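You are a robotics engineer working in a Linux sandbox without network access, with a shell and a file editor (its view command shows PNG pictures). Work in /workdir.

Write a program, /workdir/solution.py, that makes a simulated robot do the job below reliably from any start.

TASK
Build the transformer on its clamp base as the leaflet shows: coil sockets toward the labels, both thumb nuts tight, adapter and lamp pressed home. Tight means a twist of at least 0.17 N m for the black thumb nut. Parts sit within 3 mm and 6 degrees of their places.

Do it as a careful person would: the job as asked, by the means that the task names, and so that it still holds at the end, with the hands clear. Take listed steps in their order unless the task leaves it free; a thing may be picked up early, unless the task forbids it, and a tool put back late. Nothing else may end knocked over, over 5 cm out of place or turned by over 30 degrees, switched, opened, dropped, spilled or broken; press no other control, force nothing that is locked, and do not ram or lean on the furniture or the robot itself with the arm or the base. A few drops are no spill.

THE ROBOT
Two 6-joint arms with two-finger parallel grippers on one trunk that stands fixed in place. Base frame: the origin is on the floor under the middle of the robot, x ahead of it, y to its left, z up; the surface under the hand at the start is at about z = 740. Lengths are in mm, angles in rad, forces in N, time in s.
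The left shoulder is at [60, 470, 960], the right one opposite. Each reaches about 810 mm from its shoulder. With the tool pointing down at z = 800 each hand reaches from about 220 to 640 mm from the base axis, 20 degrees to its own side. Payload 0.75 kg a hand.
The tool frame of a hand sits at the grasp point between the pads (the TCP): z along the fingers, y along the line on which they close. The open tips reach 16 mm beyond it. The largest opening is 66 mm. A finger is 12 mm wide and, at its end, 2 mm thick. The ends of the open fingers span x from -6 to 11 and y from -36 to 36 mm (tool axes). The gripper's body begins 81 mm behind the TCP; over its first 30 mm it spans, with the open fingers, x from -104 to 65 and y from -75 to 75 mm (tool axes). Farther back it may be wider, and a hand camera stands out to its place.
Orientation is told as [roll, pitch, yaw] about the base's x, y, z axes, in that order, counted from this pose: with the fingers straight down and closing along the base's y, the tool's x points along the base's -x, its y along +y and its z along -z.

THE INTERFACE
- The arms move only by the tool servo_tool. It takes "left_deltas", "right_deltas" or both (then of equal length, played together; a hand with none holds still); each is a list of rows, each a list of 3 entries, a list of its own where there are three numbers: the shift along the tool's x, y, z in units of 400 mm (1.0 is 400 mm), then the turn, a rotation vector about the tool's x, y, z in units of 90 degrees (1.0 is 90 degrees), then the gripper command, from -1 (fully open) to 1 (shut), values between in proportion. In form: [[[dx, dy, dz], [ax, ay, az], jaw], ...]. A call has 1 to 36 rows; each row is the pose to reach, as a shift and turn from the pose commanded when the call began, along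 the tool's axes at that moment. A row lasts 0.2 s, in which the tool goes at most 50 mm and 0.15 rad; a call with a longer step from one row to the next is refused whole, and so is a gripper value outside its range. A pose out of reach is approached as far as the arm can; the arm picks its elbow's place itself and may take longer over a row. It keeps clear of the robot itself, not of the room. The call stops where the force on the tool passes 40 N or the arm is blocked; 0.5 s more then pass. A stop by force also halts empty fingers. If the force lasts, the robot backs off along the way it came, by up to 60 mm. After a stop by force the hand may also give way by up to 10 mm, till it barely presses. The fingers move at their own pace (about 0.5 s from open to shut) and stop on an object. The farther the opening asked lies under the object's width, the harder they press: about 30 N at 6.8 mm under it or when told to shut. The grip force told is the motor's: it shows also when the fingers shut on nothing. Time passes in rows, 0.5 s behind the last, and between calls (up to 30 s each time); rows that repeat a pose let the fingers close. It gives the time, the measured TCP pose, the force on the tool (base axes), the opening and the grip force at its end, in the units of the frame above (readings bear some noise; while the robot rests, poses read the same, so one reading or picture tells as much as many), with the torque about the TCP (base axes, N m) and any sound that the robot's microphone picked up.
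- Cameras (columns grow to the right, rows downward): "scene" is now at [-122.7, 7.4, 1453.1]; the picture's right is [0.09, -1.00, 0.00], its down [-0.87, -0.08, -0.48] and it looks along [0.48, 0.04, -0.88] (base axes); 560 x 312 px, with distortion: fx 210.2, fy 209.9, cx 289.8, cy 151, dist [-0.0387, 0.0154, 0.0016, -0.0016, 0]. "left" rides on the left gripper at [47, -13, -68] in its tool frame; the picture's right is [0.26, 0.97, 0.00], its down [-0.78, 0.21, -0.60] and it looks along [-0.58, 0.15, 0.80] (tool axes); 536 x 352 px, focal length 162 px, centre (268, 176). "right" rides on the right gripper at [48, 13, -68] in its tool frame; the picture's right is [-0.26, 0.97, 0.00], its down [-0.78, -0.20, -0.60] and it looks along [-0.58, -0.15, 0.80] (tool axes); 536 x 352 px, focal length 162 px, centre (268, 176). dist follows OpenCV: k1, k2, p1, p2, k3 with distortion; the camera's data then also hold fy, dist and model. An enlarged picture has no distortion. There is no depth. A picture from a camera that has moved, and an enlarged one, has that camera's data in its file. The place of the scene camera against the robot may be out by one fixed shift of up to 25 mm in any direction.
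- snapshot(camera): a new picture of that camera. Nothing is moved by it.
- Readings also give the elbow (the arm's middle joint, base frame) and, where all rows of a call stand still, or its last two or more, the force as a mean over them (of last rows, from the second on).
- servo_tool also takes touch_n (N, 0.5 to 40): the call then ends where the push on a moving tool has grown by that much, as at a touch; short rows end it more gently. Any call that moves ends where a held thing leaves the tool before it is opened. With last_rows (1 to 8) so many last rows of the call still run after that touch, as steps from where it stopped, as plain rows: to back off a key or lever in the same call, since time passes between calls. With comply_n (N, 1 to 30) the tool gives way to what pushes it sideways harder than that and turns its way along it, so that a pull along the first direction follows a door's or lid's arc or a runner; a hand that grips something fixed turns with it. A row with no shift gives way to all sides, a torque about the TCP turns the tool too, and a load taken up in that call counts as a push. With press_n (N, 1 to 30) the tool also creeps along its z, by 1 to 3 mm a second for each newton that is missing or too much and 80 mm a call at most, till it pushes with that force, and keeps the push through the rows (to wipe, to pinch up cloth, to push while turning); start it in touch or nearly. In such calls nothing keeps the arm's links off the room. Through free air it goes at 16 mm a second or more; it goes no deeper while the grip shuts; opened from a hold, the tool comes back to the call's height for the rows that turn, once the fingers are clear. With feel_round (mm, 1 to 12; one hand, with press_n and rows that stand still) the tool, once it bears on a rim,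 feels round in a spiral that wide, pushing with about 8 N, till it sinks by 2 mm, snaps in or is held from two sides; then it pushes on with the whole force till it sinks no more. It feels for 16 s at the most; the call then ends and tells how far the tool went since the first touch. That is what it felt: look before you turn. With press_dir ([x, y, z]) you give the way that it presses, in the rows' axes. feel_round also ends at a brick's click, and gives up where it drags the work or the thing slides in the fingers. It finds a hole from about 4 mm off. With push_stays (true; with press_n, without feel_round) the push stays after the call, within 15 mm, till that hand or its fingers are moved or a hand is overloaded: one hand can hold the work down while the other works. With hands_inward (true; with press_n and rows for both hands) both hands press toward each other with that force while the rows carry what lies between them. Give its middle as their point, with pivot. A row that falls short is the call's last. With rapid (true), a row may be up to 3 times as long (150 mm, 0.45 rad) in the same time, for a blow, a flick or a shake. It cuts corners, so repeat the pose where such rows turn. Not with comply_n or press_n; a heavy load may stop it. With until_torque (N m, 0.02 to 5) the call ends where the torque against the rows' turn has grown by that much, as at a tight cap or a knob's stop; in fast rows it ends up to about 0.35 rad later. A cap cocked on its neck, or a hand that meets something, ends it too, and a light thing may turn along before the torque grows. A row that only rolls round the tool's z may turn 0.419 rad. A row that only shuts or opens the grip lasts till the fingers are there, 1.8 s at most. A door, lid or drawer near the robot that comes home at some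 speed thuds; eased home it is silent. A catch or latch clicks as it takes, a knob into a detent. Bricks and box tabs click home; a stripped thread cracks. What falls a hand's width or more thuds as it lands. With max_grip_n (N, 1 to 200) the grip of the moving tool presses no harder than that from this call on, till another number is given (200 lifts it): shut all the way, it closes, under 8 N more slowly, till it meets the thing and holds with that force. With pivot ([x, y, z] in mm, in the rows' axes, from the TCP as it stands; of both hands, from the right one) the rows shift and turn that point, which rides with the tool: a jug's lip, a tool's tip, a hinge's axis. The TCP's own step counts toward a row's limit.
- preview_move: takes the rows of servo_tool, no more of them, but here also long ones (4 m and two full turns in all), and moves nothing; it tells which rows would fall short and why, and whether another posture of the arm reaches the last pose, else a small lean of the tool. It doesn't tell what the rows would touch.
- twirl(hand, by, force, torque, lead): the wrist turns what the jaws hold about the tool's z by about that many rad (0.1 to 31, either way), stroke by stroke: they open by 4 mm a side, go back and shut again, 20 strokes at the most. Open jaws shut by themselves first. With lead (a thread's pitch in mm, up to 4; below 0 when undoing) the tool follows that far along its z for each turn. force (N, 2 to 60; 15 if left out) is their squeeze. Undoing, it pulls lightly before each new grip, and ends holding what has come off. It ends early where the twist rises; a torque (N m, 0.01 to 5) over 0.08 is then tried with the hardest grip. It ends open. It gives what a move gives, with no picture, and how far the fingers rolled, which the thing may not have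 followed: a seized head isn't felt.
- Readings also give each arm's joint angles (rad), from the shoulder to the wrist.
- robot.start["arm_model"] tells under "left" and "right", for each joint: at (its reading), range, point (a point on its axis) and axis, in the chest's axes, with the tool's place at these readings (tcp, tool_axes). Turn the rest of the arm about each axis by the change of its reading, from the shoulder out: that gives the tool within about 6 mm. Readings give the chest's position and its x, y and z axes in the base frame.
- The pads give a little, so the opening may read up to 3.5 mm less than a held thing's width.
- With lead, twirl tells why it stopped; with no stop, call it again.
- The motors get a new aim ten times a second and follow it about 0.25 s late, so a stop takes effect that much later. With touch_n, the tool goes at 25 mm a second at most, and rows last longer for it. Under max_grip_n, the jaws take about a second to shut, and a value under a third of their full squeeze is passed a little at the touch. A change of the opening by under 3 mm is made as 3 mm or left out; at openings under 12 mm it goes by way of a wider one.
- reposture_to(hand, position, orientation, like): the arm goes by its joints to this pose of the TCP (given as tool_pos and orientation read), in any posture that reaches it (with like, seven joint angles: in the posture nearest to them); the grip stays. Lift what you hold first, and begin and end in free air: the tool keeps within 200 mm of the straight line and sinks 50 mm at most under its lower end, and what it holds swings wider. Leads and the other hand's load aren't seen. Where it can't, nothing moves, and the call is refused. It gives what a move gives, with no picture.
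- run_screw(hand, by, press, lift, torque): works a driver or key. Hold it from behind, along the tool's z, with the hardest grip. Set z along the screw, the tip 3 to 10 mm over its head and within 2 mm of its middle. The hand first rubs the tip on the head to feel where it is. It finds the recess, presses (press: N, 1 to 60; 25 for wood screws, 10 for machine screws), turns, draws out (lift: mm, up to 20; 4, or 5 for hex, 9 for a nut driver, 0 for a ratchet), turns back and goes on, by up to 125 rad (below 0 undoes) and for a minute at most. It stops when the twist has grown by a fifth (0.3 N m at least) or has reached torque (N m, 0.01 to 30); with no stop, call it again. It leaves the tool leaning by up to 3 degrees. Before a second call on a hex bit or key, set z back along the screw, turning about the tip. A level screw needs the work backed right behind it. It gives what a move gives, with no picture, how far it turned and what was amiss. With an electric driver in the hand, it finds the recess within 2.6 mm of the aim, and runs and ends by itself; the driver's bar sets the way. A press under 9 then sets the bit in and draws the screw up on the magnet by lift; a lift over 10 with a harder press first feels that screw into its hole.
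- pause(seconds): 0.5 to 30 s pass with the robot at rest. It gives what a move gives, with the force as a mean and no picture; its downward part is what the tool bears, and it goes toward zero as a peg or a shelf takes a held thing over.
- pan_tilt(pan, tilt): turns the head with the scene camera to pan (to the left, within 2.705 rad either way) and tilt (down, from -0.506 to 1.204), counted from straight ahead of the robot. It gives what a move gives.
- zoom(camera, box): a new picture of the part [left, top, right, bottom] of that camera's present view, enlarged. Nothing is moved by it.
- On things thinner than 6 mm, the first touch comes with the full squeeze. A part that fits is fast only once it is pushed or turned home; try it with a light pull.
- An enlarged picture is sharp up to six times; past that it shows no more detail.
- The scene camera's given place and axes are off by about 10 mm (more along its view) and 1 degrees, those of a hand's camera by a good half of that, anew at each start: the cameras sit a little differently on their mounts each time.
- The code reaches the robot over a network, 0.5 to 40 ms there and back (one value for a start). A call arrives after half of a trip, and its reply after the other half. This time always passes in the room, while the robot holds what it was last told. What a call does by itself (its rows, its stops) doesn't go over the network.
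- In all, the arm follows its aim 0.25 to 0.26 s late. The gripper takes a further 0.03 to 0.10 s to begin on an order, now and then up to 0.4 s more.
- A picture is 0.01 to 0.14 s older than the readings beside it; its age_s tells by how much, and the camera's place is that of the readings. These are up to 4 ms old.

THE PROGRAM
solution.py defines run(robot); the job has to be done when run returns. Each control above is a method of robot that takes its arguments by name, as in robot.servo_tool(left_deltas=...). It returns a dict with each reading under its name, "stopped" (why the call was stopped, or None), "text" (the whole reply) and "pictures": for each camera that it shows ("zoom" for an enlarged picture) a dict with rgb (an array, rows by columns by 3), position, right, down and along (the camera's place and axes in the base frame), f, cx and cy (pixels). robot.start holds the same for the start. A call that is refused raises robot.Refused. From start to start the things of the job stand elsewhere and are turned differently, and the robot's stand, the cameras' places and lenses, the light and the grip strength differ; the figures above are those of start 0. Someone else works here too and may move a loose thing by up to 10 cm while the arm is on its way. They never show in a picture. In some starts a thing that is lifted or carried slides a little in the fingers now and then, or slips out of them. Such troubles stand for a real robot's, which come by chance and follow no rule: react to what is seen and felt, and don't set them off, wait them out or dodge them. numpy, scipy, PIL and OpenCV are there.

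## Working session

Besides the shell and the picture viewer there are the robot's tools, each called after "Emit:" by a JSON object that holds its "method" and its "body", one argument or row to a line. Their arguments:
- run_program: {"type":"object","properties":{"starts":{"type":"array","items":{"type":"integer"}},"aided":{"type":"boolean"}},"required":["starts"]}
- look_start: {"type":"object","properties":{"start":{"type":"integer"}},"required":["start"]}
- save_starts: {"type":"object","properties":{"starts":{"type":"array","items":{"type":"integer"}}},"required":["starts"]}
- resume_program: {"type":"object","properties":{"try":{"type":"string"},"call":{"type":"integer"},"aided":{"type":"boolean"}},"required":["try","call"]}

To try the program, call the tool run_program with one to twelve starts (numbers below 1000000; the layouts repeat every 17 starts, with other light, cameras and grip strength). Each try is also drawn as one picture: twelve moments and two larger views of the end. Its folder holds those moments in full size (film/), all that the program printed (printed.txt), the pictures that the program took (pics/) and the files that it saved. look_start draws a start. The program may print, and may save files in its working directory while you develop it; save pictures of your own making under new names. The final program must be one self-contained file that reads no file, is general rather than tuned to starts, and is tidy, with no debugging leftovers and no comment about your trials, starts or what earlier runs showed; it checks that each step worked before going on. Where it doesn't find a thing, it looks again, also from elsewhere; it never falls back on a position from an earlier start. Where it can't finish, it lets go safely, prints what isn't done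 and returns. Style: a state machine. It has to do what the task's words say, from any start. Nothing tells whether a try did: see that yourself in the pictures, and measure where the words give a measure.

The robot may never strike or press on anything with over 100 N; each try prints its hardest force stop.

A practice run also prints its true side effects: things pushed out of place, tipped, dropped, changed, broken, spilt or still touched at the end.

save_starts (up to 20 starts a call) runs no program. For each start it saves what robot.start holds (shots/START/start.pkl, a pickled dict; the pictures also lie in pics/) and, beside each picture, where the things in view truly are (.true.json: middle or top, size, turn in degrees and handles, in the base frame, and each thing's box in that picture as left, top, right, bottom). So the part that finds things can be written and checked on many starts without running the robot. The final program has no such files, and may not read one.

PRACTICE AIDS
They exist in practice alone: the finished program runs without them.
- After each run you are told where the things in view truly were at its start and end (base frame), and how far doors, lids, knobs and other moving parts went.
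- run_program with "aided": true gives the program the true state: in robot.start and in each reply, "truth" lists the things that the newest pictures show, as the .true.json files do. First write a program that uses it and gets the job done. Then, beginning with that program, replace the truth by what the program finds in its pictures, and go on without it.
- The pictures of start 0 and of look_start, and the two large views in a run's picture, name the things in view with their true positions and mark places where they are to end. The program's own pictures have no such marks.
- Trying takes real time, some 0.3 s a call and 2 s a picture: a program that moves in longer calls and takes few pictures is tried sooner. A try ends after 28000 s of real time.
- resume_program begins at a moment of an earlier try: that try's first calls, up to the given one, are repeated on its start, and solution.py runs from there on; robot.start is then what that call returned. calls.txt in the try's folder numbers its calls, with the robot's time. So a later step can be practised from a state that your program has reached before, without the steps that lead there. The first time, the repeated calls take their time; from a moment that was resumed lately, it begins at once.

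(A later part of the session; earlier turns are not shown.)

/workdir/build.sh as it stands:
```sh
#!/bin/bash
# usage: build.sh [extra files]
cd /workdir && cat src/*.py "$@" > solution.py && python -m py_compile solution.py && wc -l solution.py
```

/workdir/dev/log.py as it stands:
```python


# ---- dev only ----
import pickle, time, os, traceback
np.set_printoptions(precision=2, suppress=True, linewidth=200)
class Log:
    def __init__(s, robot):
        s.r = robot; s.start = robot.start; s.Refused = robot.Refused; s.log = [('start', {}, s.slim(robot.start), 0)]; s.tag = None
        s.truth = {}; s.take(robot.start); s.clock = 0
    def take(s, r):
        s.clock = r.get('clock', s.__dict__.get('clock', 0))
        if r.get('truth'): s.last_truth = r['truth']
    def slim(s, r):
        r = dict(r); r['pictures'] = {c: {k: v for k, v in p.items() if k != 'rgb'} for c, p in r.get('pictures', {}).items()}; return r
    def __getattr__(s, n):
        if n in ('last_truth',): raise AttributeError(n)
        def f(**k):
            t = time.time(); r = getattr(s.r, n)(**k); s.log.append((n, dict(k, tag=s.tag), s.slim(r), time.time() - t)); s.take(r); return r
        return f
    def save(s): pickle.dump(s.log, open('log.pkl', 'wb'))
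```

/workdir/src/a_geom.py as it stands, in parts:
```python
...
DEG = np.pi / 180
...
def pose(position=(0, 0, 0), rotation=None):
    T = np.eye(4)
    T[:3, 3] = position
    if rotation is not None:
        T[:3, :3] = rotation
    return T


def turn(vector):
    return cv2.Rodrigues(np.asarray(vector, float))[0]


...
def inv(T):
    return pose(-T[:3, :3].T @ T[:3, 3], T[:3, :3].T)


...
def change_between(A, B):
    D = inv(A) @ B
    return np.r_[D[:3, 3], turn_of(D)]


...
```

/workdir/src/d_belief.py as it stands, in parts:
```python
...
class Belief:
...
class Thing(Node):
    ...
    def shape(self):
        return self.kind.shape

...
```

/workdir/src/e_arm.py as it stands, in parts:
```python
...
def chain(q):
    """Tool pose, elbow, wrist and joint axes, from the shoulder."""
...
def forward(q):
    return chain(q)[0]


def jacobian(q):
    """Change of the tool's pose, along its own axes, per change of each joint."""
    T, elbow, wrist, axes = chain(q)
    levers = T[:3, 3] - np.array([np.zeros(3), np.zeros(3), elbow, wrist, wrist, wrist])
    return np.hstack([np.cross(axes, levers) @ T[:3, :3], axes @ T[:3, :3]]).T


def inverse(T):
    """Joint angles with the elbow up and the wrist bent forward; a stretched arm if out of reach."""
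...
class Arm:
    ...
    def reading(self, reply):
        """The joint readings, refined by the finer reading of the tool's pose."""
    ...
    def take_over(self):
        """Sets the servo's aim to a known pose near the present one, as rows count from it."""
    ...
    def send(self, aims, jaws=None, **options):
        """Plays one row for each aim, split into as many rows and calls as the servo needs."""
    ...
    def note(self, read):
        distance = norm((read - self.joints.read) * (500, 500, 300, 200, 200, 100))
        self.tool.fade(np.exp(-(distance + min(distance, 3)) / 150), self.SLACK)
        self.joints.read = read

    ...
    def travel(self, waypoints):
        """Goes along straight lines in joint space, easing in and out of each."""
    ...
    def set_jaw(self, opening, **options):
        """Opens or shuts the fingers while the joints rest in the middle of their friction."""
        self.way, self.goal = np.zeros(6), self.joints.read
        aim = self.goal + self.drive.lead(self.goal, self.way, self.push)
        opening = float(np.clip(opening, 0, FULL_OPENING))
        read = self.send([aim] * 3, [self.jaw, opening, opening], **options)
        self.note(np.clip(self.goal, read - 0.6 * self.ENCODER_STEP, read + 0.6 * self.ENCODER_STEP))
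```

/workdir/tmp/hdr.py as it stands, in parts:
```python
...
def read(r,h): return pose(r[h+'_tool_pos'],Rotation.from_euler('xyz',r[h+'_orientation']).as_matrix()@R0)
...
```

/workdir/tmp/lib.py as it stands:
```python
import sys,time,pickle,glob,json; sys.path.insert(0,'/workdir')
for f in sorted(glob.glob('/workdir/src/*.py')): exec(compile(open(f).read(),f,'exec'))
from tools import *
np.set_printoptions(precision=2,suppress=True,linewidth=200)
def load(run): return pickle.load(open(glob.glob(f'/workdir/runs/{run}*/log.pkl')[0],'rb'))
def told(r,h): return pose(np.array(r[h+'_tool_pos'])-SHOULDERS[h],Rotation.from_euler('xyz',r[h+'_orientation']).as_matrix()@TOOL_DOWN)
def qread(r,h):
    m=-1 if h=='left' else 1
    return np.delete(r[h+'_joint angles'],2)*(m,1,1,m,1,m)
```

```bash
cd /workdir && python - <<'E'
exec(open('/workdir/tmp/lib.py').read())
for run in ('014_start23','014_start28'):
  rec=pickle.load(open(f'runs/{run}/rec.pkl','rb'))
  for h in ('left','right'):
    R=[r for r in rec if r['side']==h]
    if len(R)<20: continue
    for kind in ('long','mid','short'):
        e=np.array([change_between(forward(r['goal']),forward(r['read'])) for r in R if r['kind']==kind]); dq=np.array([r['goal']-r['read'] for r in R if r['kind']==kind])*1000
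        print(run,h,kind,'tcp rms',np.sqrt((e[:,:3]**2).sum(1).mean()).round(2),'q rms',np.sqrt((dq**2).mean(0)))
    # regression
    A=[];b=[]
    for r in R:
        q=r['read']; T,el,wr,ax=chain(q); Ji=np.linalg.inv(jacobian(q))[:,:3]@T[:3,:3].T
        up=np.array([0,0,1.]); lever=lambda p,o,a: np.cross(p-o,up)@a/500
        hand=wr+0.5*(T[:3,3]-wr)
        for j in range(6):
            if r['way'][j]==0: continue
            row=np.zeros(3+6*5); row[:3]=Ji[j]*1000
            o=[np.zeros(3),np.zeros(3),el,wr,wr,wr][j]; L=lever(hand,o,ax[j]); c=3+5*j
            row[c]=r['way'][j]; row[c+1]=r['way'][j]*abs(L); row[c+2]=L; row[c+3]=(j in(1,2)); row[c+4]=r['way'][j]*(r['kind']=='long')
            A.append(row); b.append((r['aim'][j]-q[j])*1000)
    A=np.array(A);b=np.array(b); x=np.linalg.solve(A.T@A+1e-3*np.eye(A.shape[1]),A.T@b)
    print(' shift',x[:3],'res',np.std(b-A@x).round(2)); print(x[3:].reshape(6,5).T.round(1))
E
```

```text
014_start23 left long tcp rms 2.89 q rms [3.56 5.91 5.9  2.98 3.73 5.03]
014_start23 left mid tcp rms 1.57 q rms [2.27 3.42 4.36 2.73 3.22 2.42]
014_start23 left short tcp rms 1.34 q rms [1.73 2.68 3.4  2.22 2.86 2.99]
 shift [ 0.52 -0.17 -0.48] res 3.22
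[[  2.2   3.   -6.9   1.6   1.7   3.2]
 [  0.   18.4  22.9  15.6  -6.9   0. ]
 [  0.   31.2 -28.5  37.7  43.2  -0. ]
 [  0.    2.6 -20.5   0.    0.    0. ]
 [  0.   -1.7   0.   -0.1  -1.1  -0.8]]
014_start28 left long tcp rms 3.62 q rms [ 3.2  10.69 11.29  6.41  6.29  5.15]
014_start28 left mid tcp rms 1.93 q rms [2.65 5.91 9.05 3.5  4.83 4.06]
014_start28 left short tcp rms 1.61 q rms [1.75 3.38 6.11 2.46 4.19 2.77]
 shift [-1.07  1.27 -0.12] res 3.48
[[  2.2   1.2   5.1   0.3   3.2   2.5]
 [  0.   18.2   1.3  18.7 -10.3  -0. ]
 [  0.   25.9  21.9  33.8   9.1   0. ]
 [  0.    4.6   0.7   0.    0.    0. ]
 [ -0.    0.6   1.1   2.   -1.2  -0.8]]
014_start28 right long tcp rms 2.31 q rms [3.83 6.65 8.23 4.91 5.54 7.03]
014_start28 right mid tcp rms 1.88 q rms [3.05 3.31 3.77 4.78 3.64 5.57]
014_start28 right short tcp rms 1.48 q rms [2.29 2.79 4.19 3.63 3.38 4.55]
 shift [-1.02 -0.71  0.51] res 3.92
[[  2.2   8.5   4.5   1.1   3.7   1.1]
 [  0.   11.5   2.9   1.9 -11.1  -0. ]
 [  0.   32.   -0.4  18.1  34.4  -0. ]
 [  0.    8.6  -9.4   0.    0.    0. ]
 [  0.9   0.4   0.7   1.2   0.8   1.7]]
```

```bash
cd /workdir && python - <<'E'
exec(open('/workdir/tmp/lib.py').read())
rec=pickle.load(open(f'runs/014_start28/rec.pkl','rb'))
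R=[r for r in rec if r['side']=='left']
f=lambda v:' '.join('%4d'%round(x) for x in v)
print('kind | aim-read | moved | wanted | way'); last=None
for r in R[:42]:
    if r['kind']=='long': print('q',r['read'])
    print(r['kind'][0],f((r['aim']-r['read'])*1000),'|',f((r['read']-last['read'])*1000 if last and r['kind']!='long' else r['way']*99),'|',f((r['goal']-r['q0'])*1000 if r['kind']!='long' else [])); last=r
E
```

```text
kind | aim-read | moved | wanted | way
q [-0.66  0.56  1.1   0.14  1.38 -1.61]
l   -2   -3  -12    3    0   -1 |  -99   99  -99   99  -99  -99 | 
m   -3  -46    2    1   -9   -4 |  -27  -52   94    6  -25  -31 |  -28  -57   94    4  -33  -34
s    2    0  -17    1    0    2 |    1    3   -4   -2   -1    0 |    3    7   -8    0    1    3
s    0  -47    1    1   -2   -1 |    0   -2    5    0   -2    1 |    0   -5    5    0    0    0
s   -3  -48    3    1   -8   -5 |    0   -9   14    0   -4    0 |    0  -10   16    0   -6   -1
s   -5  -47    2    1   -8   -7 |    0   -3    6    0   -2    0 |   -2   -2    5    0   -2   -2
q [-0.73  0.35  1.43 -0.15  1.09  0.34]
l    0  -46    2   -7   -7    4 |  -99  -99   99  -99  -99   99 | 
m    2  -45  -16   -5    3    2 |   16  -16  -41   -3   54    9 |   15  -15  -41    0   57    7
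s    0  -41  -10   -2    6   -4 |    4   -4   13   -4  -13    9 |    2    0    2   -1   -1    3
s   -1   -5  -12   -1    1   -5 |    3    7   -1   -2    1    5 |    1    1    0    0   -1    2
s   -2   -7  -11    2    3   -3 |    0    9  -24    2   10   -9 |    0    8  -17    1    9   -2
s   -1  -45    1   -2   -3    0 |   -6   -3    2    4    0   -7 |   -4   -2    5    1   -4   -4
q [-1.13  0.3   1.4   0.34  1.34 -0.41]
l   -2  -38   -6    2    2   -5 |  -99  -99   99   99   99  -99 | 
m    5  -40   -1   -2   -3    4 |   37  -14   42   -1  -41   24 |   41  -17   47   -1  -42   29
s    0   -8  -10    1    1   -4 |   -3    7   -8   -1    5    0 |   -2    3   -6    0    4   -1
s    0   -8  -11   -2    4    5 |    0    3   -8    0    3   -1 |    0    3   -9   -1    6    2
s    2  -11   -7   -1    4    6 |    0    4  -13   -1    7    1 |    0    1   -9   -1    8    3
s    2  -46    8    2   -6    2 |    4    0   -1   -1    2    5 |    2   -4    7    0   -3    1
q [-0.89 -0.04  1.96  0.47  1.33  0.25]
l    0  -27   -3    7    3   -5 |   99  -99   99   99   99   99 | 
m   -1  -23   -4    4   -3   -4 |   -3  -64   75    4  -13  -14 |   -1  -61   74    1  -11   -7
s   -1  -23   -3    2    0   -5 |   -1   -2    1    0    0    0 |   -1   -2    3    0    0   -1
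s   -2  -12  -10   -1   -2   -1 |   -4    0   -6    0    9   -6 |   -5    0   -3   -1    5   -3
s    2  -25    0    6   -3   -3 |    0    0    9   -1  -10   -2 |    1   -3   11    1   -8   -3
s    3  -26    0    3   -3    0 |    0   -1    1    0    0    0 |    1   -2    1    0    0    1
q [-0.89  0.36  1.49 -0.38  0.85  0.18]
l    3   -5  -12  -11   -3    5 |   99   99  -99  -99  -99  -99 | 
m    1   -5  -14   -1   -1    2 |   23   60  -80  -14   29   20 |   22   60  -81   -4   28   15
s   -2   -4  -16   -2   -5    2 |    0    3   -1    3    0    0 |   -1    4   -3    0   -1    0
s    2  -38   -4    1   -3    0 |    0    0  -16    3    9   -1 |    1   -2   -4    2    6   -3
s   -1  -44    4   -6   -2    3 |   -3    0    0    9    3   -6 |   -1   -7    3    2    3   -3
s    4  -25    4   -6   -2    4 |    0    0    0   -2   -4    3 |    2    0    1   -1    0    2
q [-0.62  0.02  1.97  0.68  0.86 -0.47]
l    4  -38    5    7   -4   -6 |   99  -99   99   99  -99  -99 | 
m   -4   -9    6    8   -6   -6 |  -43    0   39   31   -2  -79 |  -46    1   40   31   -5  -78
s   -3   -8   -8    7    0   -2 |   -3   -1   -4   -7    2    2 |   -1    1   -5   -2    4    2
s    3  -35    3    4   -5    0 |    5   -3    5    2   -4    2 |    5   -2    2    0   -3    4
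s    5   -5   -3    6   -9    4 |    5    0    0    3   -1    0 |    6    3    0    1   -6    3
s    5  -20    6    8  -12   -5 |    5    1    0   -1   -2    9 |    5    0    3    1   -5    1
q [-0.48 -0.2   2.09 -0.31  1.14 -0.61]
l    1  -27    3   -6   -4    0 |   99  -99   99  -99   99  -99 | 
m   -1    1    2   -2   -7    6 |   -5   19   49  -16  -71   22 |    0   23   48  -11  -67   25
s    3  -27    4    0    0    5 |    5   -1    0   -2    1    6 |    5   -3    2    0    3    5
s   -2   -1    1    1   -7    0 |   -5    4    4    2   -4   -5 |   -6    2    1    0   -4   -5
s    0  -15   -5   -4   -8    4 |   -7    0    0    7    0   -9 |   -4    0    0    1   -1   -4
s    3  -24  -10   -2   -1    6 |    4   -7   -3    0    5    2 |    3   -3   -2    1    6    1
```

```bash
cd /workdir && cat > exp/e8.py <<'E'
def run(robot):
    rb = Log(robot); rec = []
    try:
        B = Belief(); a = Arm(rb, 'left', B); a.take_over()
        q = np.array([-0.73, 0.25, 1.43, -0.15, 1.09, 0.34]); a.travel([q])
        def go(d, n=1, hold=1):
            s = a.aim.copy(); d = np.array(d) / 1000
            r = a.send([s + d * (k + 1) / n for k in range(n)] + [s + d] * hold); rec.append((a.aim.copy(), qread(a.reply), n))
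        qread = lambda r: np.delete(r['left_joint angles'], 2) * (-1, 1, 1, -1, 1, -1)
        go([0] * 6); go([0] * 6)
        for k in range(8): go([0, 0, 3, 0, 0, 0])
        for k in range(10): go([0, 0, -3, 0, 0, 0])
        for k in range(6): go([0, 0, 20 * (-1) ** k, 0, 0, 0])
        for k in range(6): go([0, 0, 20 * (-1) ** k, 0, 0, 0], 6)
        for k in range(6): go([0, 40 * (-1) ** k, 0, 0, 0, 0])
        for k in range(6): go([0, 40 * (-1) ** k, 0, 0, 0, 0], 6)
        for k in range(6): go([0, 0, 0, 0, 0, 40 * (-1) ** k])
    finally:
        rb.save(); pickle.dump(rec, open('rec.pkl', 'wb'))
E
./build.sh dev/log.py exp/e8.py
```

```text
1320 solution.py
```

Emit:
{"method": "run_program", "body": {
  "starts": [28],
  "aided": true
}}

```text
start 28: the program ran to its end; ended at 62 s after 52 calls; force stops 0; side effects: none; picture: runs/015_start28/film.png
truly, at the start (base frame, mm): horseshoe core middle [566.0, 278.0, 784.0], turned 85.0 degrees; iron yoke middle [303.0, 257.0, 759.0], turned 114.0 degrees; clamp bar middle [522.0, 265.0, 764.0], turned -90.0 degrees; blue coil middle [433.0, -180.0, 771.0], turned -90.0 degrees; red coil middle [592.0, -210.0, 767.0], turned -9.0 degrees; black thumb nut middle [301.0, -154.0, 756.0], turned 17.0 degrees; black thumb nut middle [345.0, -170.0, 756.0], turned 90.0 degrees; coax adapter middle [503.0, -276.0, 748.0], turned -116.0 degrees; white lamp module middle [568.0, 136.0, 757.0], turned -77.0 degrees; clamp base middle [445.0, 70.0, 813.0], turned -90.0 degrees; transformer kit board middle [435.0, 70.0, 754.0], turned -90.0 degrees; transformer leaflet middle [723.0, 115.0, 873.0], turned -90.0 degrees; orange resistor module middle [528.0, 598.0, 767.0], turned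 -90.0 degrees
truly, at the end (base frame, mm): horseshoe core middle [566.0, 278.0, 784.0], turned 85.0 degrees; iron yoke middle [303.0, 257.0, 759.0], turned 114.0 degrees; clamp bar middle [522.0, 265.0, 764.0], turned -90.0 degrees; blue coil middle [433.0, -180.0, 771.0], turned -90.0 degrees; red coil middle [592.0, -210.0, 767.0], turned -9.0 degrees; black thumb nut middle [301.0, -154.0, 756.0], turned 17.0 degrees; black thumb nut middle [345.0, -170.0, 756.0], turned 90.0 degrees; coax adapter middle [503.0, -276.0, 748.0], turned -116.0 degrees; white lamp module middle [568.0, 136.0, 757.0], turned -77.0 degrees; clamp base middle [445.0, 70.0, 813.0], turned -90.0 degrees; transformer kit board middle [435.0, 70.0, 754.0], turned -90.0 degrees; transformer leaflet middle [723.0, 115.0, 873.0], turned -90.0 degrees
```

```bash
cd /workdir && python - <<'E'
exec(open('/workdir/tmp/lib.py').read())
rec=pickle.load(open(f'runs/015_start28/rec.pkl','rb'))
f=lambda v:' '.join('%4d'%round(x) for x in v)
a0,r0,_=rec[0]
for a,r,n in rec: print(n,f((a-a0)*1000),'|',f((r-r0)*1000))
print(f((a0-r0)*1000))
E
```

```text
1    0    0    0    0    0    0 |    0    0    0    0    0    0
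1    0    0    0    0    0    0 |    0    0    0    0    0    0
1    0    0    3    0    0    0 |    0    0    0    0   -6    0
1    0    0    6    0    0    0 |   -1    5   -2    0    7    2
1    0    0    9    0    0    0 |   -1    5   -2    0    1    0
1    0    0   12    0    0    0 |   -1    5    5    2   -6    0
1    0    0   15    0    0    0 |   -1    5    5    0   -6    0
1    0    0   18    0    0    0 |   -1    7    5    0   -4    5
1    0    0   21    0    0    0 |   -1    9    5    0    7    5
1    0    0   24    0    0    0 |   -1    9    7   -2    1    7
1    0    0   21    0    0    0 |   -1    9    7   -2    1    7
1    0    0   18    0    0    0 |   -1    9    7   -2    5    7
1    0    0   15    0    0    0 |   -1    9    3   -2    5    7
1    0    0   12    0    0    0 |   -1   10   -2   -2    7    7
1    0    0    9    0    0    0 |   -1   10   -6   -2    8    7
1    0    0    6    0    0    0 |   -1   10   -7   -2    8    7
1    0    0    3    0    0    0 |   -1   10   -9   -2    8    7
1    0    0    0    0    0    0 |   -3   12  -11    2    1    5
1    0    0   -3    0    0    0 |   -3   12  -14    2    1    5
1    0    0   -6    0    0    0 |   -3   12  -21    4    7    5
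1    0    0   14    0    0    0 |   -3   12   -4    0    3    2
1    0    0   -6    0    0    0 |   -1   12  -18   -2    8    5
1    0    0   14    0    0    0 |   -1   12   -6    2    1    5
1    0    0   -6    0    0    0 |   -1   12   -9    0    1    5
1    0    0   14    0    0    0 |   -1   12    0   -2    1    5
1    0    0   -6    0    0    0 |   -1   12  -11   -2    3    5
6    0    0   14    0    0    0 |   -1   12    0   -2   -2    5
6    0    0   -6    0    0    0 |   -1   14  -14    0    3    2
6    0    0   14    0    0    0 |   -3   14   -2    4    0    0
6    0    0   -6    0    0    0 |   -3   14  -18    2    7    0
6    0    0   14    0    0    0 |   -3   14   -7    4    1    0
6    0    0   -6    0    0    0 |   -5   14  -14    0    7   -2
1    0   40   -6    0    0    0 |   -3   40  -14    0    1   -2
1    0    0   -6    0    0    0 |   -5   40  -16    4    5   -2
1    0   40   -6    0    0    0 |   -3   47  -20    2    3   -2
1    0    0   -6    0    0    0 |   -5   43  -23    2    3   -5
1    0   40   -6    0    0    0 |   -5   43  -23    0    5   -3
1    0    0   -6    0    0    0 |   -5   45  -23    4    8   -5
6    0   40   -6    0    0    0 |   -5   47  -25    7    1   -5
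6    0    0   -6    0    0    0 |   -5   47  -27    2    8   -3
6    0   40   -6    0    0    0 |   -3   47  -21    2    1   -2
6    0    0   -6    0    0    0 |   -3   45  -21    2    5   -3
6    0   40   -6    0    0    0 |   -3   45  -21    2    0   -3
6    0    0   -6    0    0    0 |   -5   45  -21    2    5   -5
1    0    0   -6    0    0   40 |   -5   45  -21    2    5   38
1    0    0   -6    0    0    0 |   -5   43  -21    0    5    4
1    0    0   -6    0    0   40 |   -5   43  -23    0    7   38
1    0    0   -6    0    0    0 |   -5   43  -23    4    8    2
1    0    0   -6    0    0   40 |   -5   42  -23    2    5   38
1    0    0   -6    0    0    0 |   -5   42  -23    5    3    0
  -3   -1  -17   -1    0    1
```

```bash
cd /workdir && cat > exp/e8.py <<'E'
def run(robot):
    rb = Log(robot); rec = []
    try:
        B = Belief(); a = Arm(rb, 'left', B); a.take_over()
        q = np.array([-0.73, 0.1, 1.6, -0.15, 1.3, 0.34]); a.travel([q]); a.set_jaw(66)
        qread = lambda r: np.delete(r['left_joint angles'], 2) * (-1, 1, 1, -1, 1, -1)
        def test(name, f, n=12, **k):
            for i in range(n):
                r = rb.servo_tool(left_deltas=f((-1) ** i), **k); rec.append((name, qread(r), r['stopped']))
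        row = lambda x, jaw=-1, rz=0: [[x / 400, 0, 0], [0, 0, rz], jaw]
        test('zero', lambda s: [row(0)] * 2, 6)
        for d in (0.01, 0.1, 0.3, 0.6, 1.5): test(f'{d}', lambda s: [row(s * d)] * 2)
        test('ramp0.1x10', lambda s: [row(s * 0.1 * (k + 1)) for k in range(10)])
        test('ramp0.3x5', lambda s: [row(s * 0.3 * (k + 1)) for k in range(5)])
        test('outback', lambda s: [row(s * 1.5), row(0), row(0)])
        test('jaw', lambda s: [row(0, -0.8 + 0.1 * s)] * 2, 8)
        test('touch', lambda s: [row(s * 1.5)] * 2, touch_n=35)
        test('comply', lambda s: [row(s * 1.5)] * 2, comply_n=30)
    finally:
        rb.save(); pickle.dump(rec, open('rec.pkl', 'wb'))
E
./build.sh dev/log.py exp/e8.py
```

```text
1321 solution.py
```

Emit:
{"method": "run_program", "body": {
  "starts": [2],
  "aided": true
}}

```text
start 2: the program ran to its end; ended at 160 s after 137 calls; force stops 0; side effects: none; picture: runs/016_start2/film.png
truly, at the start (base frame, mm): horseshoe core middle [500.0, 215.0, 784.0], turned -90.0 degrees; iron yoke middle [323.0, 224.0, 750.0], turned -76.0 degrees; clamp bar middle [572.0, 215.0, 764.0], turned -90.0 degrees; blue coil middle [469.0, -227.0, 771.0], turned 136.0 degrees; red coil middle [635.0, -190.0, 768.0], turned 180.0 degrees; black thumb nut middle [353.0, -153.0, 756.0], turned 128.0 degrees; black thumb nut middle [384.0, -262.0, 756.0], turned -161.0 degrees; coax adapter middle [575.0, -241.0, 779.0], turned -90.0 degrees; white lamp module middle [647.0, -281.0, 748.0], turned -111.0 degrees; clamp base middle [495.0, 20.0, 813.0], turned -90.0 degrees; transformer kit board middle [485.0, 20.0, 754.0], turned -90.0 degrees
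truly, at the end (base frame, mm): horseshoe core middle [500.0, 215.0, 784.0], turned -90.0 degrees; iron yoke middle [323.0, 224.0, 750.0], turned -76.0 degrees; clamp bar middle [572.0, 215.0, 764.0], turned -90.0 degrees; blue coil middle [469.0, -227.0, 771.0], turned 136.0 degrees; red coil middle [635.0, -190.0, 768.0], turned 180.0 degrees; black thumb nut middle [353.0, -153.0, 756.0], turned 128.0 degrees; black thumb nut middle [384.0, -262.0, 756.0], turned -161.0 degrees; coax adapter middle [575.0, -241.0, 779.0], turned -90.0 degrees; white lamp module middle [647.0, -281.0, 748.0], turned -111.0 degrees; clamp base middle [495.0, 20.0, 813.0], turned -90.0 degrees; transformer kit board middle [485.0, 20.0, 754.0], turned -90.0 degrees
```

```bash
cd /workdir && python - <<'E'
exec(open('/workdir/tmp/lib.py').read())
rec=pickle.load(open(f'runs/016_start2/rec.pkl','rb'))
f=lambda v:' '.join('%3d'%round(x) for x in v)
q0=rec[0][1]
for name in dict.fromkeys(r[0] for r in rec):
    Q=np.array([r[1]-q0 for r in rec if r[0]==name])*1000
    print(name.ljust(10),'q1',f(Q[:,0]),'| q5',f(Q[:,4]),'| sd',np.diff(Q,axis=0).std(0).round(1),any(r[2] for r in rec if r[0]==name))
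E
```

```text
zero       q1   0   0   0   0   0   0 | q5   0   0   0  -2  -2  -2 | sd [0.  0.  0.4 0.  0.8 0. ] False
0.01       q1   0   0   0   0   0   0   0  -1  -1  -1  -1  -1 | q5  -2  -2  -2  -2  -2  -2  -2  -2  -2  -2  -2  -2 | sd [0.3 0.6 0.3 0.  0.  0. ] False
0.1        q1  -1  -1  -1  -1  -1  -1  -1  -1  -1  -1  -1  -1 | q5  -2  -2  -2  -2  -2  -2  -2  -2  -2  -2  -2  -2 | sd [0.  0.  0.3 0.  0.  0. ] False
0.3        q1  -1  -1  -1  -1  -1  -1  -1  -1  -1  -1  -1  -1 | q5  -2  -2  -3  -3  -3  -3  -3  -3  -3  -3  -3  -3 | sd [0.  0.3 0.  0.  0.3 0. ] False
0.6        q1  -1  -1  -1  -1  -1  -1  -1  -1  -1  -1  -1  -1 | q5  -3  -3  -3  -3  -3  -3  -3  -3  -3  -3  -3  -3 | sd [0. 0. 0. 0. 0. 0.] False
1.5        q1  -1  -1  -1  -1  -1  -1  -1  -1  -1  -1  -1  -1 | q5  -3  -3  -3  -3  -3  -3  -3  -3  -3  -3  -3  -3 | sd [0.  0.6 0.6 0.  0.  0. ] False
ramp0.1x10 q1  -1  -1  -1  -1  -1  -1  -1  -1  -1  -1  -1  -1 | q5  -3  -3  -3  -2  -3  -3  -3  -3  -3  -3  -3  -3 | sd [0.  0.  0.  0.  0.4 0. ] False
ramp0.3x5  q1  -1  -1  -1  -1  -1  -1  -1  -1  -1  -1  -1  -1 | q5  -3  -3  -3  -3  -3  -3  -3  -3  -3  -3  -3  -3 | sd [0.  0.  0.6 0.  0.  0. ] False
outback    q1  -1  -1  -1  -1  -1  -1  -1  -1  -1  -1  -1  -1 | q5  -3  -3  -3  -3  -3  -3  -3  -3  -3  -3  -3  -3 | sd [0.  0.  0.8 0.  0.  0.6] False
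jaw        q1  -1   0   0   0  -1  -1  -1  -1 | q5  -3  -3  -3  -3  -3  -3  -3  -3 | sd [0.5 0.  0.  2.1 0.  1.4] False
touch      q1  -1   0   0   0   0   0   0   0   0   0   0   0 | q5   0   4   4   4   4   4   4   2   2   2   0   0 | sd [0.3 0.9 0.6 1.  1.5 0.3] False
comply     q1   0   0   0   0   0   0   0   0   0   0   0   0 | q5   0   0   0   0   0   0   0   0   0   0   0   0 | sd [0. 0. 0. 0. 0. 0.] False
```

```bash
cd /workdir && cat > exp/e8.py <<'E'
def run(robot):
    rb = Log(robot); rec = []
    try:
        B = Belief(); a = Arm(rb, 'left', B); a.take_over()
        q = np.array([-0.73, 0.1, 1.6, -0.15, 1.3, 0.34]); a.travel([q]); a.set_jaw(66)
        qread = lambda r: np.delete(r['left_joint angles'], 2) * (-1, 1, 1, -1, 1, -1)
        def test(name, f, n=14, **k):
            for i in range(n):
                r = rb.servo_tool(left_deltas=f((-1) ** i), **k); rec.append((name, qread(r), r['stopped']))
        row = lambda x, ry=0: [[x / 400, 0, 0], [0, ry / 1570.8, 0], -1]
        for d in (2.5, 4, 10): test(f'x{d}', lambda s: [row(s * d)] * 2)
        test('ramp0.5x20', lambda s: [row(s * 0.5 * (k + 1)) for k in range(20)])
        test('ramp1.5x7', lambda s: [row(s * 1.5 * (k + 1)) for k in range(7)])
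        for d in (0.5, 3, 8, 30): test(f'r{d}', lambda s: [row(0, s * d)] * 2)
        test('touch', lambda s: [row(s * 10)] * 2, touch_n=35)
        test('comply', lambda s: [row(s * 10)] * 2, comply_n=30)
    finally:
        rb.save(); pickle.dump(rec, open('rec.pkl', 'wb'))
E
./build.sh dev/log.py exp/e8.py
```

```text
1319 solution.py
```

Emit:
{"method": "run_program", "body": {
  "starts": [2],
  "aided": true
}}

```text
start 2: the program ran to its end; ended at 216 s after 157 calls; force stops 0; side effects: none; picture: runs/017_start2/film.png
truly, at the start (base frame, mm): horseshoe core middle [500.0, 215.0, 784.0], turned -90.0 degrees; iron yoke middle [323.0, 224.0, 750.0], turned -76.0 degrees; clamp bar middle [572.0, 215.0, 764.0], turned -90.0 degrees; blue coil middle [469.0, -227.0, 771.0], turned 136.0 degrees; red coil middle [635.0, -190.0, 768.0], turned 180.0 degrees; black thumb nut middle [353.0, -153.0, 756.0], turned 128.0 degrees; black thumb nut middle [384.0, -262.0, 756.0], turned -161.0 degrees; coax adapter middle [575.0, -241.0, 779.0], turned -90.0 degrees; white lamp module middle [647.0, -281.0, 748.0], turned -111.0 degrees; clamp base middle [495.0, 20.0, 813.0], turned -90.0 degrees; transformer kit board middle [485.0, 20.0, 754.0], turned -90.0 degrees
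truly, at the end (base frame, mm): horseshoe core middle [500.0, 215.0, 784.0], turned -90.0 degrees; iron yoke middle [323.0, 224.0, 750.0], turned -76.0 degrees; clamp bar middle [572.0, 215.0, 764.0], turned -90.0 degrees; blue coil middle [469.0, -227.0, 771.0], turned 136.0 degrees; red coil middle [635.0, -190.0, 768.0], turned 180.0 degrees; black thumb nut middle [353.0, -153.0, 756.0], turned 128.0 degrees; black thumb nut middle [384.0, -262.0, 756.0], turned -161.0 degrees; coax adapter middle [575.0, -241.0, 779.0], turned -90.0 degrees; white lamp module middle [647.0, -281.0, 748.0], turned -111.0 degrees; clamp base middle [495.0, 20.0, 813.0], turned -90.0 degrees; transformer kit board middle [485.0, 20.0, 754.0], turned -90.0 degrees
```

```bash
cd /workdir && python - <<'E'
exec(open('/workdir/tmp/lib.py').read())
rec=pickle.load(open(f'runs/017_start2/rec.pkl','rb'))
f=lambda v:' '.join('%3d'%round(x) for x in v)
q0=rec[0][1]
for name in dict.fromkeys(r[0] for r in rec):
    Q=np.array([r[1]-q0 for r in rec if r[0]==name])*1000
    print(name.ljust(10),'q1',f(Q[:,0]),'| q5',f(Q[:,4]),'| sd',np.sqrt((Q[2::2].var(0)+Q[1::2].var(0))/2).round(1))
E
```

```text
x2.5       q1   0   0   0   0   0   0   0   0   0   0   0   0   0   0 | q5   0   0   0   0   0   0   0   0  -1  -1  -1  -1  -1  -1 | sd [0.  1.  1.2 1.  0.5 0. ]
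x4         q1   0   0   0   0   0   0   0   0   0   0   0  -1  -1  -1 | q5  -1  -1  -3  -3  -3  -3  -3  -3  -3  -3  -3  -3  -3  -3 | sd [0.4 0.8 1.5 0.  0.5 0. ]
x10        q1   2   2   2   2   2   0   0  -1   2   0   4   2   2   2 | q5  -8  -5 -10  -5 -10  -5 -12  -7 -10  -7 -10  -7 -10  -5 | sd [1.2 0.8 1.2 0.  0.9 0.9]
ramp0.5x20 q1   2   2   2   2   2   0   4   2   2   0   2  -1   2   0 | q5 -12  -5 -12  -5 -10  -7  -8  -7 -10  -7 -12  -7 -10  -7 | sd [1.  0.4 0.9 0.  1.2 1.3]
ramp1.5x7  q1   2   0   2   2   2   2   4   2   4   2   2   2   2   2 | q5 -12  -5 -10  -5 -12  -7 -10  -3 -10  -5 -10  -7 -10  -7 | sd [0.8 0.  1.4 0.  1.1 1. ]
r0.5       q1   0   0   0   0   0   0   0   0   0   0   0   0   0  -1 | q5  -3  -3  -3  -3  -3  -1  -1  -1  -1  -1  -1  -1  -1  -1 | sd [0.2 1.  2.1 0.  0.9 0.5]
r3         q1  -1  -1  -1  -1  -1  -1  -1  -1  -1  -1  -1  -1  -1  -1 | q5  -1  -1  -1  -1  -1   0   0   0   0   0   0   0   0   0 | sd [0.  0.5 0.  0.  0.5 0. ]
r8         q1  -1  -1  -1  -1  -1  -1  -1  -1  -1  -1   0   0   0   0 | q5   0   2   2   2   2   2   2   2   2   4   4   4   4   4 | sd [0.5 0.5 1.  0.  1.  0. ]
r30        q1  -1  -1  -1  -1  -1  -1  -1  -1  -1  -1  -1  -1  -1  -1 | q5  35   4  37   7  32   6  33   7  33   6  33   7  35   9 | sd [0.  0.5 1.4 1.5 1.5 1.8]
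touch      q1   6   4   6   4   6   4   4   4   4   4   4   4   6   4 | q5  -5  -3  -7  -1  -5   0  -5  -1  -7  -3  -7   0  -3   0 | sd [0.7 1.  1.5 0.2 1.4 0.3]
comply     q1   6   4   6   4   6   4   6   4   6   4   6   6   6   4 | q5  -7   0  -5  -1  -7   2  -5   2  -5  -1  -5   2  -3   0 | sd [0.5 0.8 1.5 0.  1.2 0.7]
```

```bash
cd /workdir && cat > exp/e8.py <<'E'
def run(robot):
    rb = Log(robot); rec = []
    try:
        B = Belief(); a = Arm(rb, 'left', B); a.take_over()
        qread = lambda r: np.delete(r['left_joint angles'], 2) * (-1, 1, 1, -1, 1, -1)
        def test(name, f, n=12, **k):
            for i in range(n):
                r = rb.servo_tool(left_deltas=f((-1) ** i), **k); rec.append((name, qread(r), r['stopped']))
        row = lambda x, ry=0, z=0: [[x / 400, 0, z / 400], [0, ry / 1570.8, 0], -1]
        for tag, q in (('A', [-0.73, 0.1, 1.6, -0.15, 1.3, 0.34]), ('B', [-0.73, 0.25, 1.43, -0.15, 1.09, 0.34])):
            a.travel([np.array(q)]); a.set_jaw(66)
            test(tag + 'x0.1', lambda s: [row(s * .1)] * 2)
            test(tag + 'x10', lambda s: [row(s * 10)] * 2)
            test(tag + 'z6', lambda s: [row(0, 0, s * 6)] * 2)
            for i in range(12):
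                a.send([a.aim + (0, 0, 0.02 * (-1) ** i, 0, 0, 0)] * 2); rec.append((tag + 'elbow', qread(a.reply), None))
    finally:
        rb.save(); pickle.dump(rec, open('rec.pkl', 'wb'))
E
./build.sh dev/log.py exp/e8.py
```

```text
1319 solution.py
```

Emit:
{"method": "run_program", "body": {
  "starts": [2,28],
  "aided": true
}}

```text
start 2: the program ran to its end; ended at 97 s after 101 calls; force stops 0; side effects: none; picture: runs/018_start2/film.png
truly, at the start (base frame, mm): horseshoe core middle [500.0, 215.0, 784.0], turned -90.0 degrees; iron yoke middle [323.0, 224.0, 750.0], turned -76.0 degrees; clamp bar middle [572.0, 215.0, 764.0], turned -90.0 degrees; blue coil middle [469.0, -227.0, 771.0], turned 136.0 degrees; red coil middle [635.0, -190.0, 768.0], turned 180.0 degrees; black thumb nut middle [353.0, -153.0, 756.0], turned 128.0 degrees; black thumb nut middle [384.0, -262.0, 756.0], turned -161.0 degrees; coax adapter middle [575.0, -241.0, 779.0], turned -90.0 degrees; white lamp module middle [647.0, -281.0, 748.0], turned -111.0 degrees; clamp base middle [495.0, 20.0, 813.0], turned -90.0 degrees; transformer kit board middle [485.0, 20.0, 754.0], turned -90.0 degrees
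truly, at the end (base frame, mm): horseshoe core middle [500.0, 215.0, 784.0], turned -90.0 degrees; iron yoke middle [323.0, 224.0, 750.0], turned -76.0 degrees; clamp bar middle [572.0, 215.0, 764.0], turned -90.0 degrees; blue coil middle [469.0, -227.0, 771.0], turned 136.0 degrees; red coil middle [635.0, -190.0, 768.0], turned 180.0 degrees; black thumb nut middle [353.0, -153.0, 756.0], turned 128.0 degrees; black thumb nut middle [384.0, -262.0, 756.0], turned -161.0 degrees; coax adapter middle [575.0, -241.0, 779.0], turned -90.0 degrees; white lamp module middle [647.0, -281.0, 748.0], turned -111.0 degrees; clamp base middle [495.0, 20.0, 813.0], turned -90.0 degrees; transformer kit board middle [485.0, 20.0, 754.0], turned -90.0 degrees; transformer leaflet middle [793.0, 110.0, 873.0], turned -106.0 degrees

start 28: the program ran to its end; ended at 97 s after 101 calls; force stops 0; side effects: none; picture: runs/018_start28/film.png
truly, at the start (base frame, mm): horseshoe core middle [566.0, 278.0, 784.0], turned 85.0 degrees; iron yoke middle [303.0, 257.0, 759.0], turned 114.0 degrees; clamp bar middle [522.0, 265.0, 764.0], turned -90.0 degrees; blue coil middle [433.0, -180.0, 771.0], turned -90.0 degrees; red coil middle [592.0, -210.0, 767.0], turned -9.0 degrees; black thumb nut middle [301.0, -154.0, 756.0], turned 17.0 degrees; black thumb nut middle [345.0, -170.0, 756.0], turned 90.0 degrees; coax adapter middle [503.0, -276.0, 748.0], turned -116.0 degrees; white lamp module middle [568.0, 136.0, 757.0], turned -77.0 degrees; clamp base middle [445.0, 70.0, 813.0], turned -90.0 degrees; transformer kit board middle [435.0, 70.0, 754.0], turned -90.0 degrees; transformer leaflet middle [723.0, 115.0, 873.0], turned -90.0 degrees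; orange resistor module middle [528.0, 598.0, 767.0], turned -90.0 degrees
truly, at the end (base frame, mm): horseshoe core middle [566.0, 278.0, 784.0], turned 85.0 degrees; iron yoke middle [303.0, 257.0, 759.0], turned 114.0 degrees; clamp bar middle [522.0, 265.0, 764.0], turned -90.0 degrees; blue coil middle [433.0, -180.0, 771.0], turned -90.0 degrees; red coil middle [592.0, -210.0, 767.0], turned -9.0 degrees; black thumb nut middle [301.0, -154.0, 756.0], turned 17.0 degrees; black thumb nut middle [345.0, -170.0, 756.0], turned 90.0 degrees; coax adapter middle [503.0, -276.0, 748.0], turned -116.0 degrees; white lamp module middle [568.0, 136.0, 757.0], turned -77.0 degrees; clamp base middle [445.0, 70.0, 813.0], turned -90.0 degrees; transformer kit board middle [435.0, 70.0, 754.0], turned -90.0 degrees; transformer leaflet middle [723.0, 115.0, 873.0], turned -90.0 degrees
```

```bash
cd /workdir && python - <<'E'
exec(open('/workdir/tmp/lib.py').read())
for s in (2,28):
  rec=pickle.load(open(f'runs/018_start{s}/rec.pkl','rb'))
  f=lambda v:' '.join('%3d'%round(x) for x in v)
  for name in dict.fromkeys(r[0] for r in rec):
    Q=np.array([r[1] for r in rec if r[0]==name])*1000; Q-=Q[0]
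    print(s,name.ljust(7),'q3',f(Q[:,2]),'| q5',f(Q[:,4]),'| sd',np.sqrt((Q[2::2].var(0)+Q[1::2].var(0))/2).round(1))
E
```

```text
2 Ax0.1   q3   0   0   0   0   0   0   0   0   0   0   0   0 | q5   0   0   0   0   0   0   0   0   0   0   0   0 | sd [0.5 0.4 0.  0.9 0.  0. ]
2 Ax10    q3   0 -27   0 -25   1 -27   1 -27   5 -25   0 -25 | q5   0   7   1   7   3   7   1   7  -2   5   1   7 | sd [0.8 1.5 1.5 0.  1.2 1.1]
2 Az6     q3   0  -2  -2  -3  -3  -3  -3  -3  -3  -5  -5  -5 | q5   0  11   2  14   2  12   0  12   0  12   0  11 | sd [0.  0.5 1.1 0.  1.  0. ]
2 Aelbow  q3   0  -9   4  -3   5  -3   4  -5   0   0   5  -3 | q5   0   7   4   4   2   2   2   2   4   4   0   2 | sd [0.  0.  2.3 1.6 1.7 0.8]
2 Bx0.1   q3   0  -2  -2  -2  -2  -2  -4  -4  -4  -4  -4  -4 | q5   0   0   0   0   0   0   0   0   0   0   0   0 | sd [0.  0.5 1.  0.  0.  0. ]
2 Bx10    q3   0 -35   6 -31   6 -35   6 -31   2 -35   4 -31 | q5   0  14  -7   9  -7  12  -7   9  -5  10  -7   9 | sd [1.2 0.8 1.8 0.5 1.5 0.8]
2 Bz6     q3   0  -2  -2  -4  -4  -5  -5  -7  -7  -7  -7  -7 | q5   0   6   0   7   0   9   2   9   0   7   2   7 | sd [0.  1.7 1.9 0.  1.1 1. ]
2 Belbow  q3   0  -9  -2  -5   2  -9  -2  -9  -3  -3   5  -5 | q5   0   6   4   4   4   6   4   6   6   0   0   0 | sd [0.5 0.  2.7 0.9 2.4 1.3]
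28 Ax0.1   q3   0   0   0   0  -2  -2  -2  -2  -2  -2  -2  -3 | q5   0   0   0   0   0   0   0   0   0   0   0   0 | sd [0.4 0.  1.  0.  0.  0. ]
28 Ax10    q3   0 -28   0 -30   3 -27   3 -30   1 -32   3 -28 | q5   0   4  -3   2  -7   2  -3   6   0   7  -3   7 | sd [2.  0.  1.5 0.  2.2 1.7]
28 Az6     q3   0   0   0  -4  -6  -6  -6  -6  -6  -6  -6  -6 | q5   0  11   0  12   0  11   4  11   2  11   4  14 | sd [1.3 1.3 2.3 0.  1.5 0.5]
28 Aelbow  q3   0  -7   4  -5   4  -5   9   4   7  -8   6   2 | q5   0   4   2   2   2   4   0  -5  -3   4   2   0 | sd [0.8 0.  3.5 1.6 2.7 1. ]
28 Bx0.1   q3   0   0   0   0   0   0   0   0   0   0   0   0 | q5   0   0   0   0   0   0   0   0   0   0   0   0 | sd [0.  0.9 0.  1.  0.  0. ]
28 Bx10    q3   0 -40  -1 -42  -3 -47  -7 -40  -5 -38   4 -38 | q5   0  17   2  21   2  21   3  17   2  17  -2  16 | sd [1.4 1.  3.4 0.9 1.9 2.2]
28 Bz6     q3   0  -6  -6  -7  -7  -9  -9  -9  -9  -9  -9  -9 | q5   0  10   2   9   3   9   0   7  -2   2  -2   7 | sd [0.  2.4 1.2 0.  2.4 0. ]
28 Belbow  q3   0 -10 -10 -19  -2 -10  -3  -5   0 -10  -5 -10 | q5   0   3   3   9   5   5   3   2   0   3   5   5 | sd [1.2 0.  3.8 1.2 2.1 1.6]
```

```bash
cd /workdir && cat > exp/e8.py <<'E'
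def run(robot):
    rb = Log(robot); rec = []
    try:
        B = Belief(); a = Arm(rb, 'left', B); a.take_over()
        qread = lambda r: np.delete(r['left_joint angles'], 2) * (-1, 1, 1, -1, 1, -1)
        def test(name, rows, n=12, **k):
            a.travel([np.array([-0.73, 0.25, 1.43, 0, 1.09, 0])]); a.set_jaw(66); T = forward(a.aim)
            rec.append((name, a.aim.copy(), qread(a.reply)))
            for i in range(n):
                r = rb.servo_tool(left_deltas=rows, **k); T = T @ pose(np.array(rows[-1][0]) * 400, turn(np.array(rows[-1][1]) * 90 * DEG))
                a.aim = inverse(T); rec.append((name, a.aim.copy(), qread(r)))
            a.note(a.reading(r))
        row = lambda x, ry=0, z=0: [[x / 400, 0, z / 400], [0, ry / 1570.8, 0], -1]
        test('x1', [row(1)] * 2)
        test('x1single', [row(1)])
        test('z-1', [row(0, 0, -1)] * 2)
        test('r3', [row(0, 3)] * 2)
        test('x1r3', [row(1, 3)] * 2)
        test('x.4', [row(0.4)] * 2)
        test('x1r3comply', [row(1, 3)] * 2, comply_n=30)
        test('x1r3touch', [row(1, 3)] * 2, touch_n=40)
        test('x3ramp', [row(0.3 * k) for k in range(1, 11)])
    finally:
        rb.save(); pickle.dump(rec, open('rec.pkl', 'wb'))
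E
./build.sh dev/log.py exp/e8.py
```

```text
1325 solution.py
```

Emit:
{"method": "run_program", "body": {
  "starts": [28],
  "aided": true
}}

```text
start 28: the program ran to its end; ended at 141 s after 127 calls; force stops 0; side effects: none; picture: runs/019_start28/film.png
truly, at the start (base frame, mm): horseshoe core middle [566.0, 278.0, 784.0], turned 85.0 degrees; iron yoke middle [303.0, 257.0, 759.0], turned 114.0 degrees; clamp bar middle [522.0, 265.0, 764.0], turned -90.0 degrees; blue coil middle [433.0, -180.0, 771.0], turned -90.0 degrees; red coil middle [592.0, -210.0, 767.0], turned -9.0 degrees; black thumb nut middle [301.0, -154.0, 756.0], turned 17.0 degrees; black thumb nut middle [345.0, -170.0, 756.0], turned 90.0 degrees; coax adapter middle [503.0, -276.0, 748.0], turned -116.0 degrees; white lamp module middle [568.0, 136.0, 757.0], turned -77.0 degrees; clamp base middle [445.0, 70.0, 813.0], turned -90.0 degrees; transformer kit board middle [435.0, 70.0, 754.0], turned -90.0 degrees; transformer leaflet middle [723.0, 115.0, 873.0], turned -90.0 degrees; orange resistor module middle [528.0, 598.0, 767.0], turned -90.0 degrees
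truly, at the end (base frame, mm): horseshoe core middle [566.0, 278.0, 784.0], turned 85.0 degrees; iron yoke middle [303.0, 257.0, 759.0], turned 114.0 degrees; clamp bar middle [522.0, 265.0, 764.0], turned -90.0 degrees; blue coil middle [433.0, -180.0, 771.0], turned -90.0 degrees; red coil middle [592.0, -210.0, 767.0], turned -9.0 degrees; black thumb nut middle [301.0, -154.0, 756.0], turned 17.0 degrees; black thumb nut middle [345.0, -170.0, 756.0], turned 90.0 degrees; coax adapter middle [503.0, -276.0, 748.0], turned -116.0 degrees; white lamp module middle [568.0, 136.0, 757.0], turned -77.0 degrees; clamp base middle [445.0, 70.0, 813.0], turned -90.0 degrees; transformer kit board middle [435.0, 70.0, 754.0], turned -90.0 degrees; transformer leaflet middle [723.0, 115.0, 873.0], turned -90.0 degrees
```

```bash
cd /workdir && python - <<'E'
exec(open('/workdir/tmp/lib.py').read())
rec=pickle.load(open(f'runs/019_start28/rec.pkl','rb'))
f=lambda v:' '.join('%3d'%round(x) for x in v)
for name in dict.fromkeys(r[0] for r in rec):
    Q=np.array([r[1]-r[2] for r in rec if r[0]==name])*1000
    print(name.ljust(10),'q1',f(Q[:,0]),'|q3',f(Q[:,2]),'|q5',f(Q[:,4]),'|q6',f(Q[:,5]))
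E
```

```text
x1         q1   0   0   0   0   0   0   0   0   0   0   0   0   0 |q3  -6  -2  -1   2   1   0   0   2   0   5   4   5   1 |q5  -1  -2  -2  -4  -2  -2  -2  -5  -4  -3  -3  -4  -3 |q6  -5  -3  -3  -3  -3  -3  -3  -3  -3  -3  -3  -3  -3
x1single   q1   2   2   2   2   2   2   2   0  -1  -1  -1  -1  -1 |q3  -1   4   6  11   9   8   9   8  11   7  10   9   5 |q5  -7  -9  -8 -10 -11 -10 -13 -11 -14  -9 -12 -13 -10 |q6  -1  -1  -1  -1  -1  -1  -1  -3  -3  -3  -3  -3  -3
z-1        q1   1   1   1   1   1   1   1   1   1   1   1   1   1 |q3  -3  -4  -4  -5  -6  -4  -3  -4  -5  -4  -4  -5  -6 |q5  -5  -3  -4  -4  -5  -4  -4  -2  -4  -4  -4  -3  -4 |q6  -3  -3  -3  -3  -3  -3  -3  -1  -1  -1  -1  -1  -1
r3         q1   1   1   1   1   1   1  -1  -1  -1  -1  -1  -1  -1 |q3  -6  -9 -10  -7 -10 -14 -10 -14  -5  -8  -9 -12  -7 |q5  -4   1   0   1   4   9   0   5  -7  -1   0   4  -1 |q6   0   0   0   0   0   0  -2  -2  -2  -2  -2  -2  -2
x1r3       q1   1   1   1   1   1  -1  -1  -1  -1  -1  -1  -1  -1 |q3  -5  -2  -5  -3  -3  -1  -1  -4  -4  -3  -3  -4  -6 |q5  -3  -3  -1  -2   0   2  -1   1   3   1   3   5   4 |q6  -1  -1  -1  -1  -1  -3  -3  -1  -1  -1  -1  -1  -1
x.4        q1  -1  -1  -1  -1  -1  -1  -1  -1  -1  -1  -1  -1  -1 |q3  -8  -7  -5  -2   0   0   2   5   3   4   6   5   4 |q5   1   0  -1  -2  -3  -4  -5  -6  -7  -7  -8  -7  -6 |q6  -3  -3  -3  -1  -1  -1  -1  -1  -1  -1  -1  -1  -1
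x1r3comply q1  -1  -1   0   0   0   0   0   0   0   0   0   0   0 |q3  -5  -6  -9  -7  -5  -2  -7  -5  -3  -5  -3  -3  -5 |q5  -1   3   7   0   2   4   6   3   5   3   5   4   6 |q6  -4  -4  -4  -4  -4  -4  -4  -4  -4  -4  -4  -4  -4
x1r3touch  q1   0   0   0   0   0   0   0   0   0   1   1   1   1 |q3  -7  -4  -4  -2   1   2  -2  -7  -7  -5  -7  -5  -8 |q5  -1   1   3   0   2   0   2   4   6   8   8   5   7 |q6  -1  -1   1   1   1   1   1   1   3   3   3   3   3
x3ramp     q1  -1   2   2   2   2   2   2   2   2   2   2   2   2 |q3  -3   5  -3   1  -2   0   5   1  -2   0   1   2   0 |q5  -2  -6  -2  -2  -3  -3  -4  -4  -2  -3  -4  -6  -5 |q6   1   5   5   5   5   5   5   5   5   6   6   6   6
```

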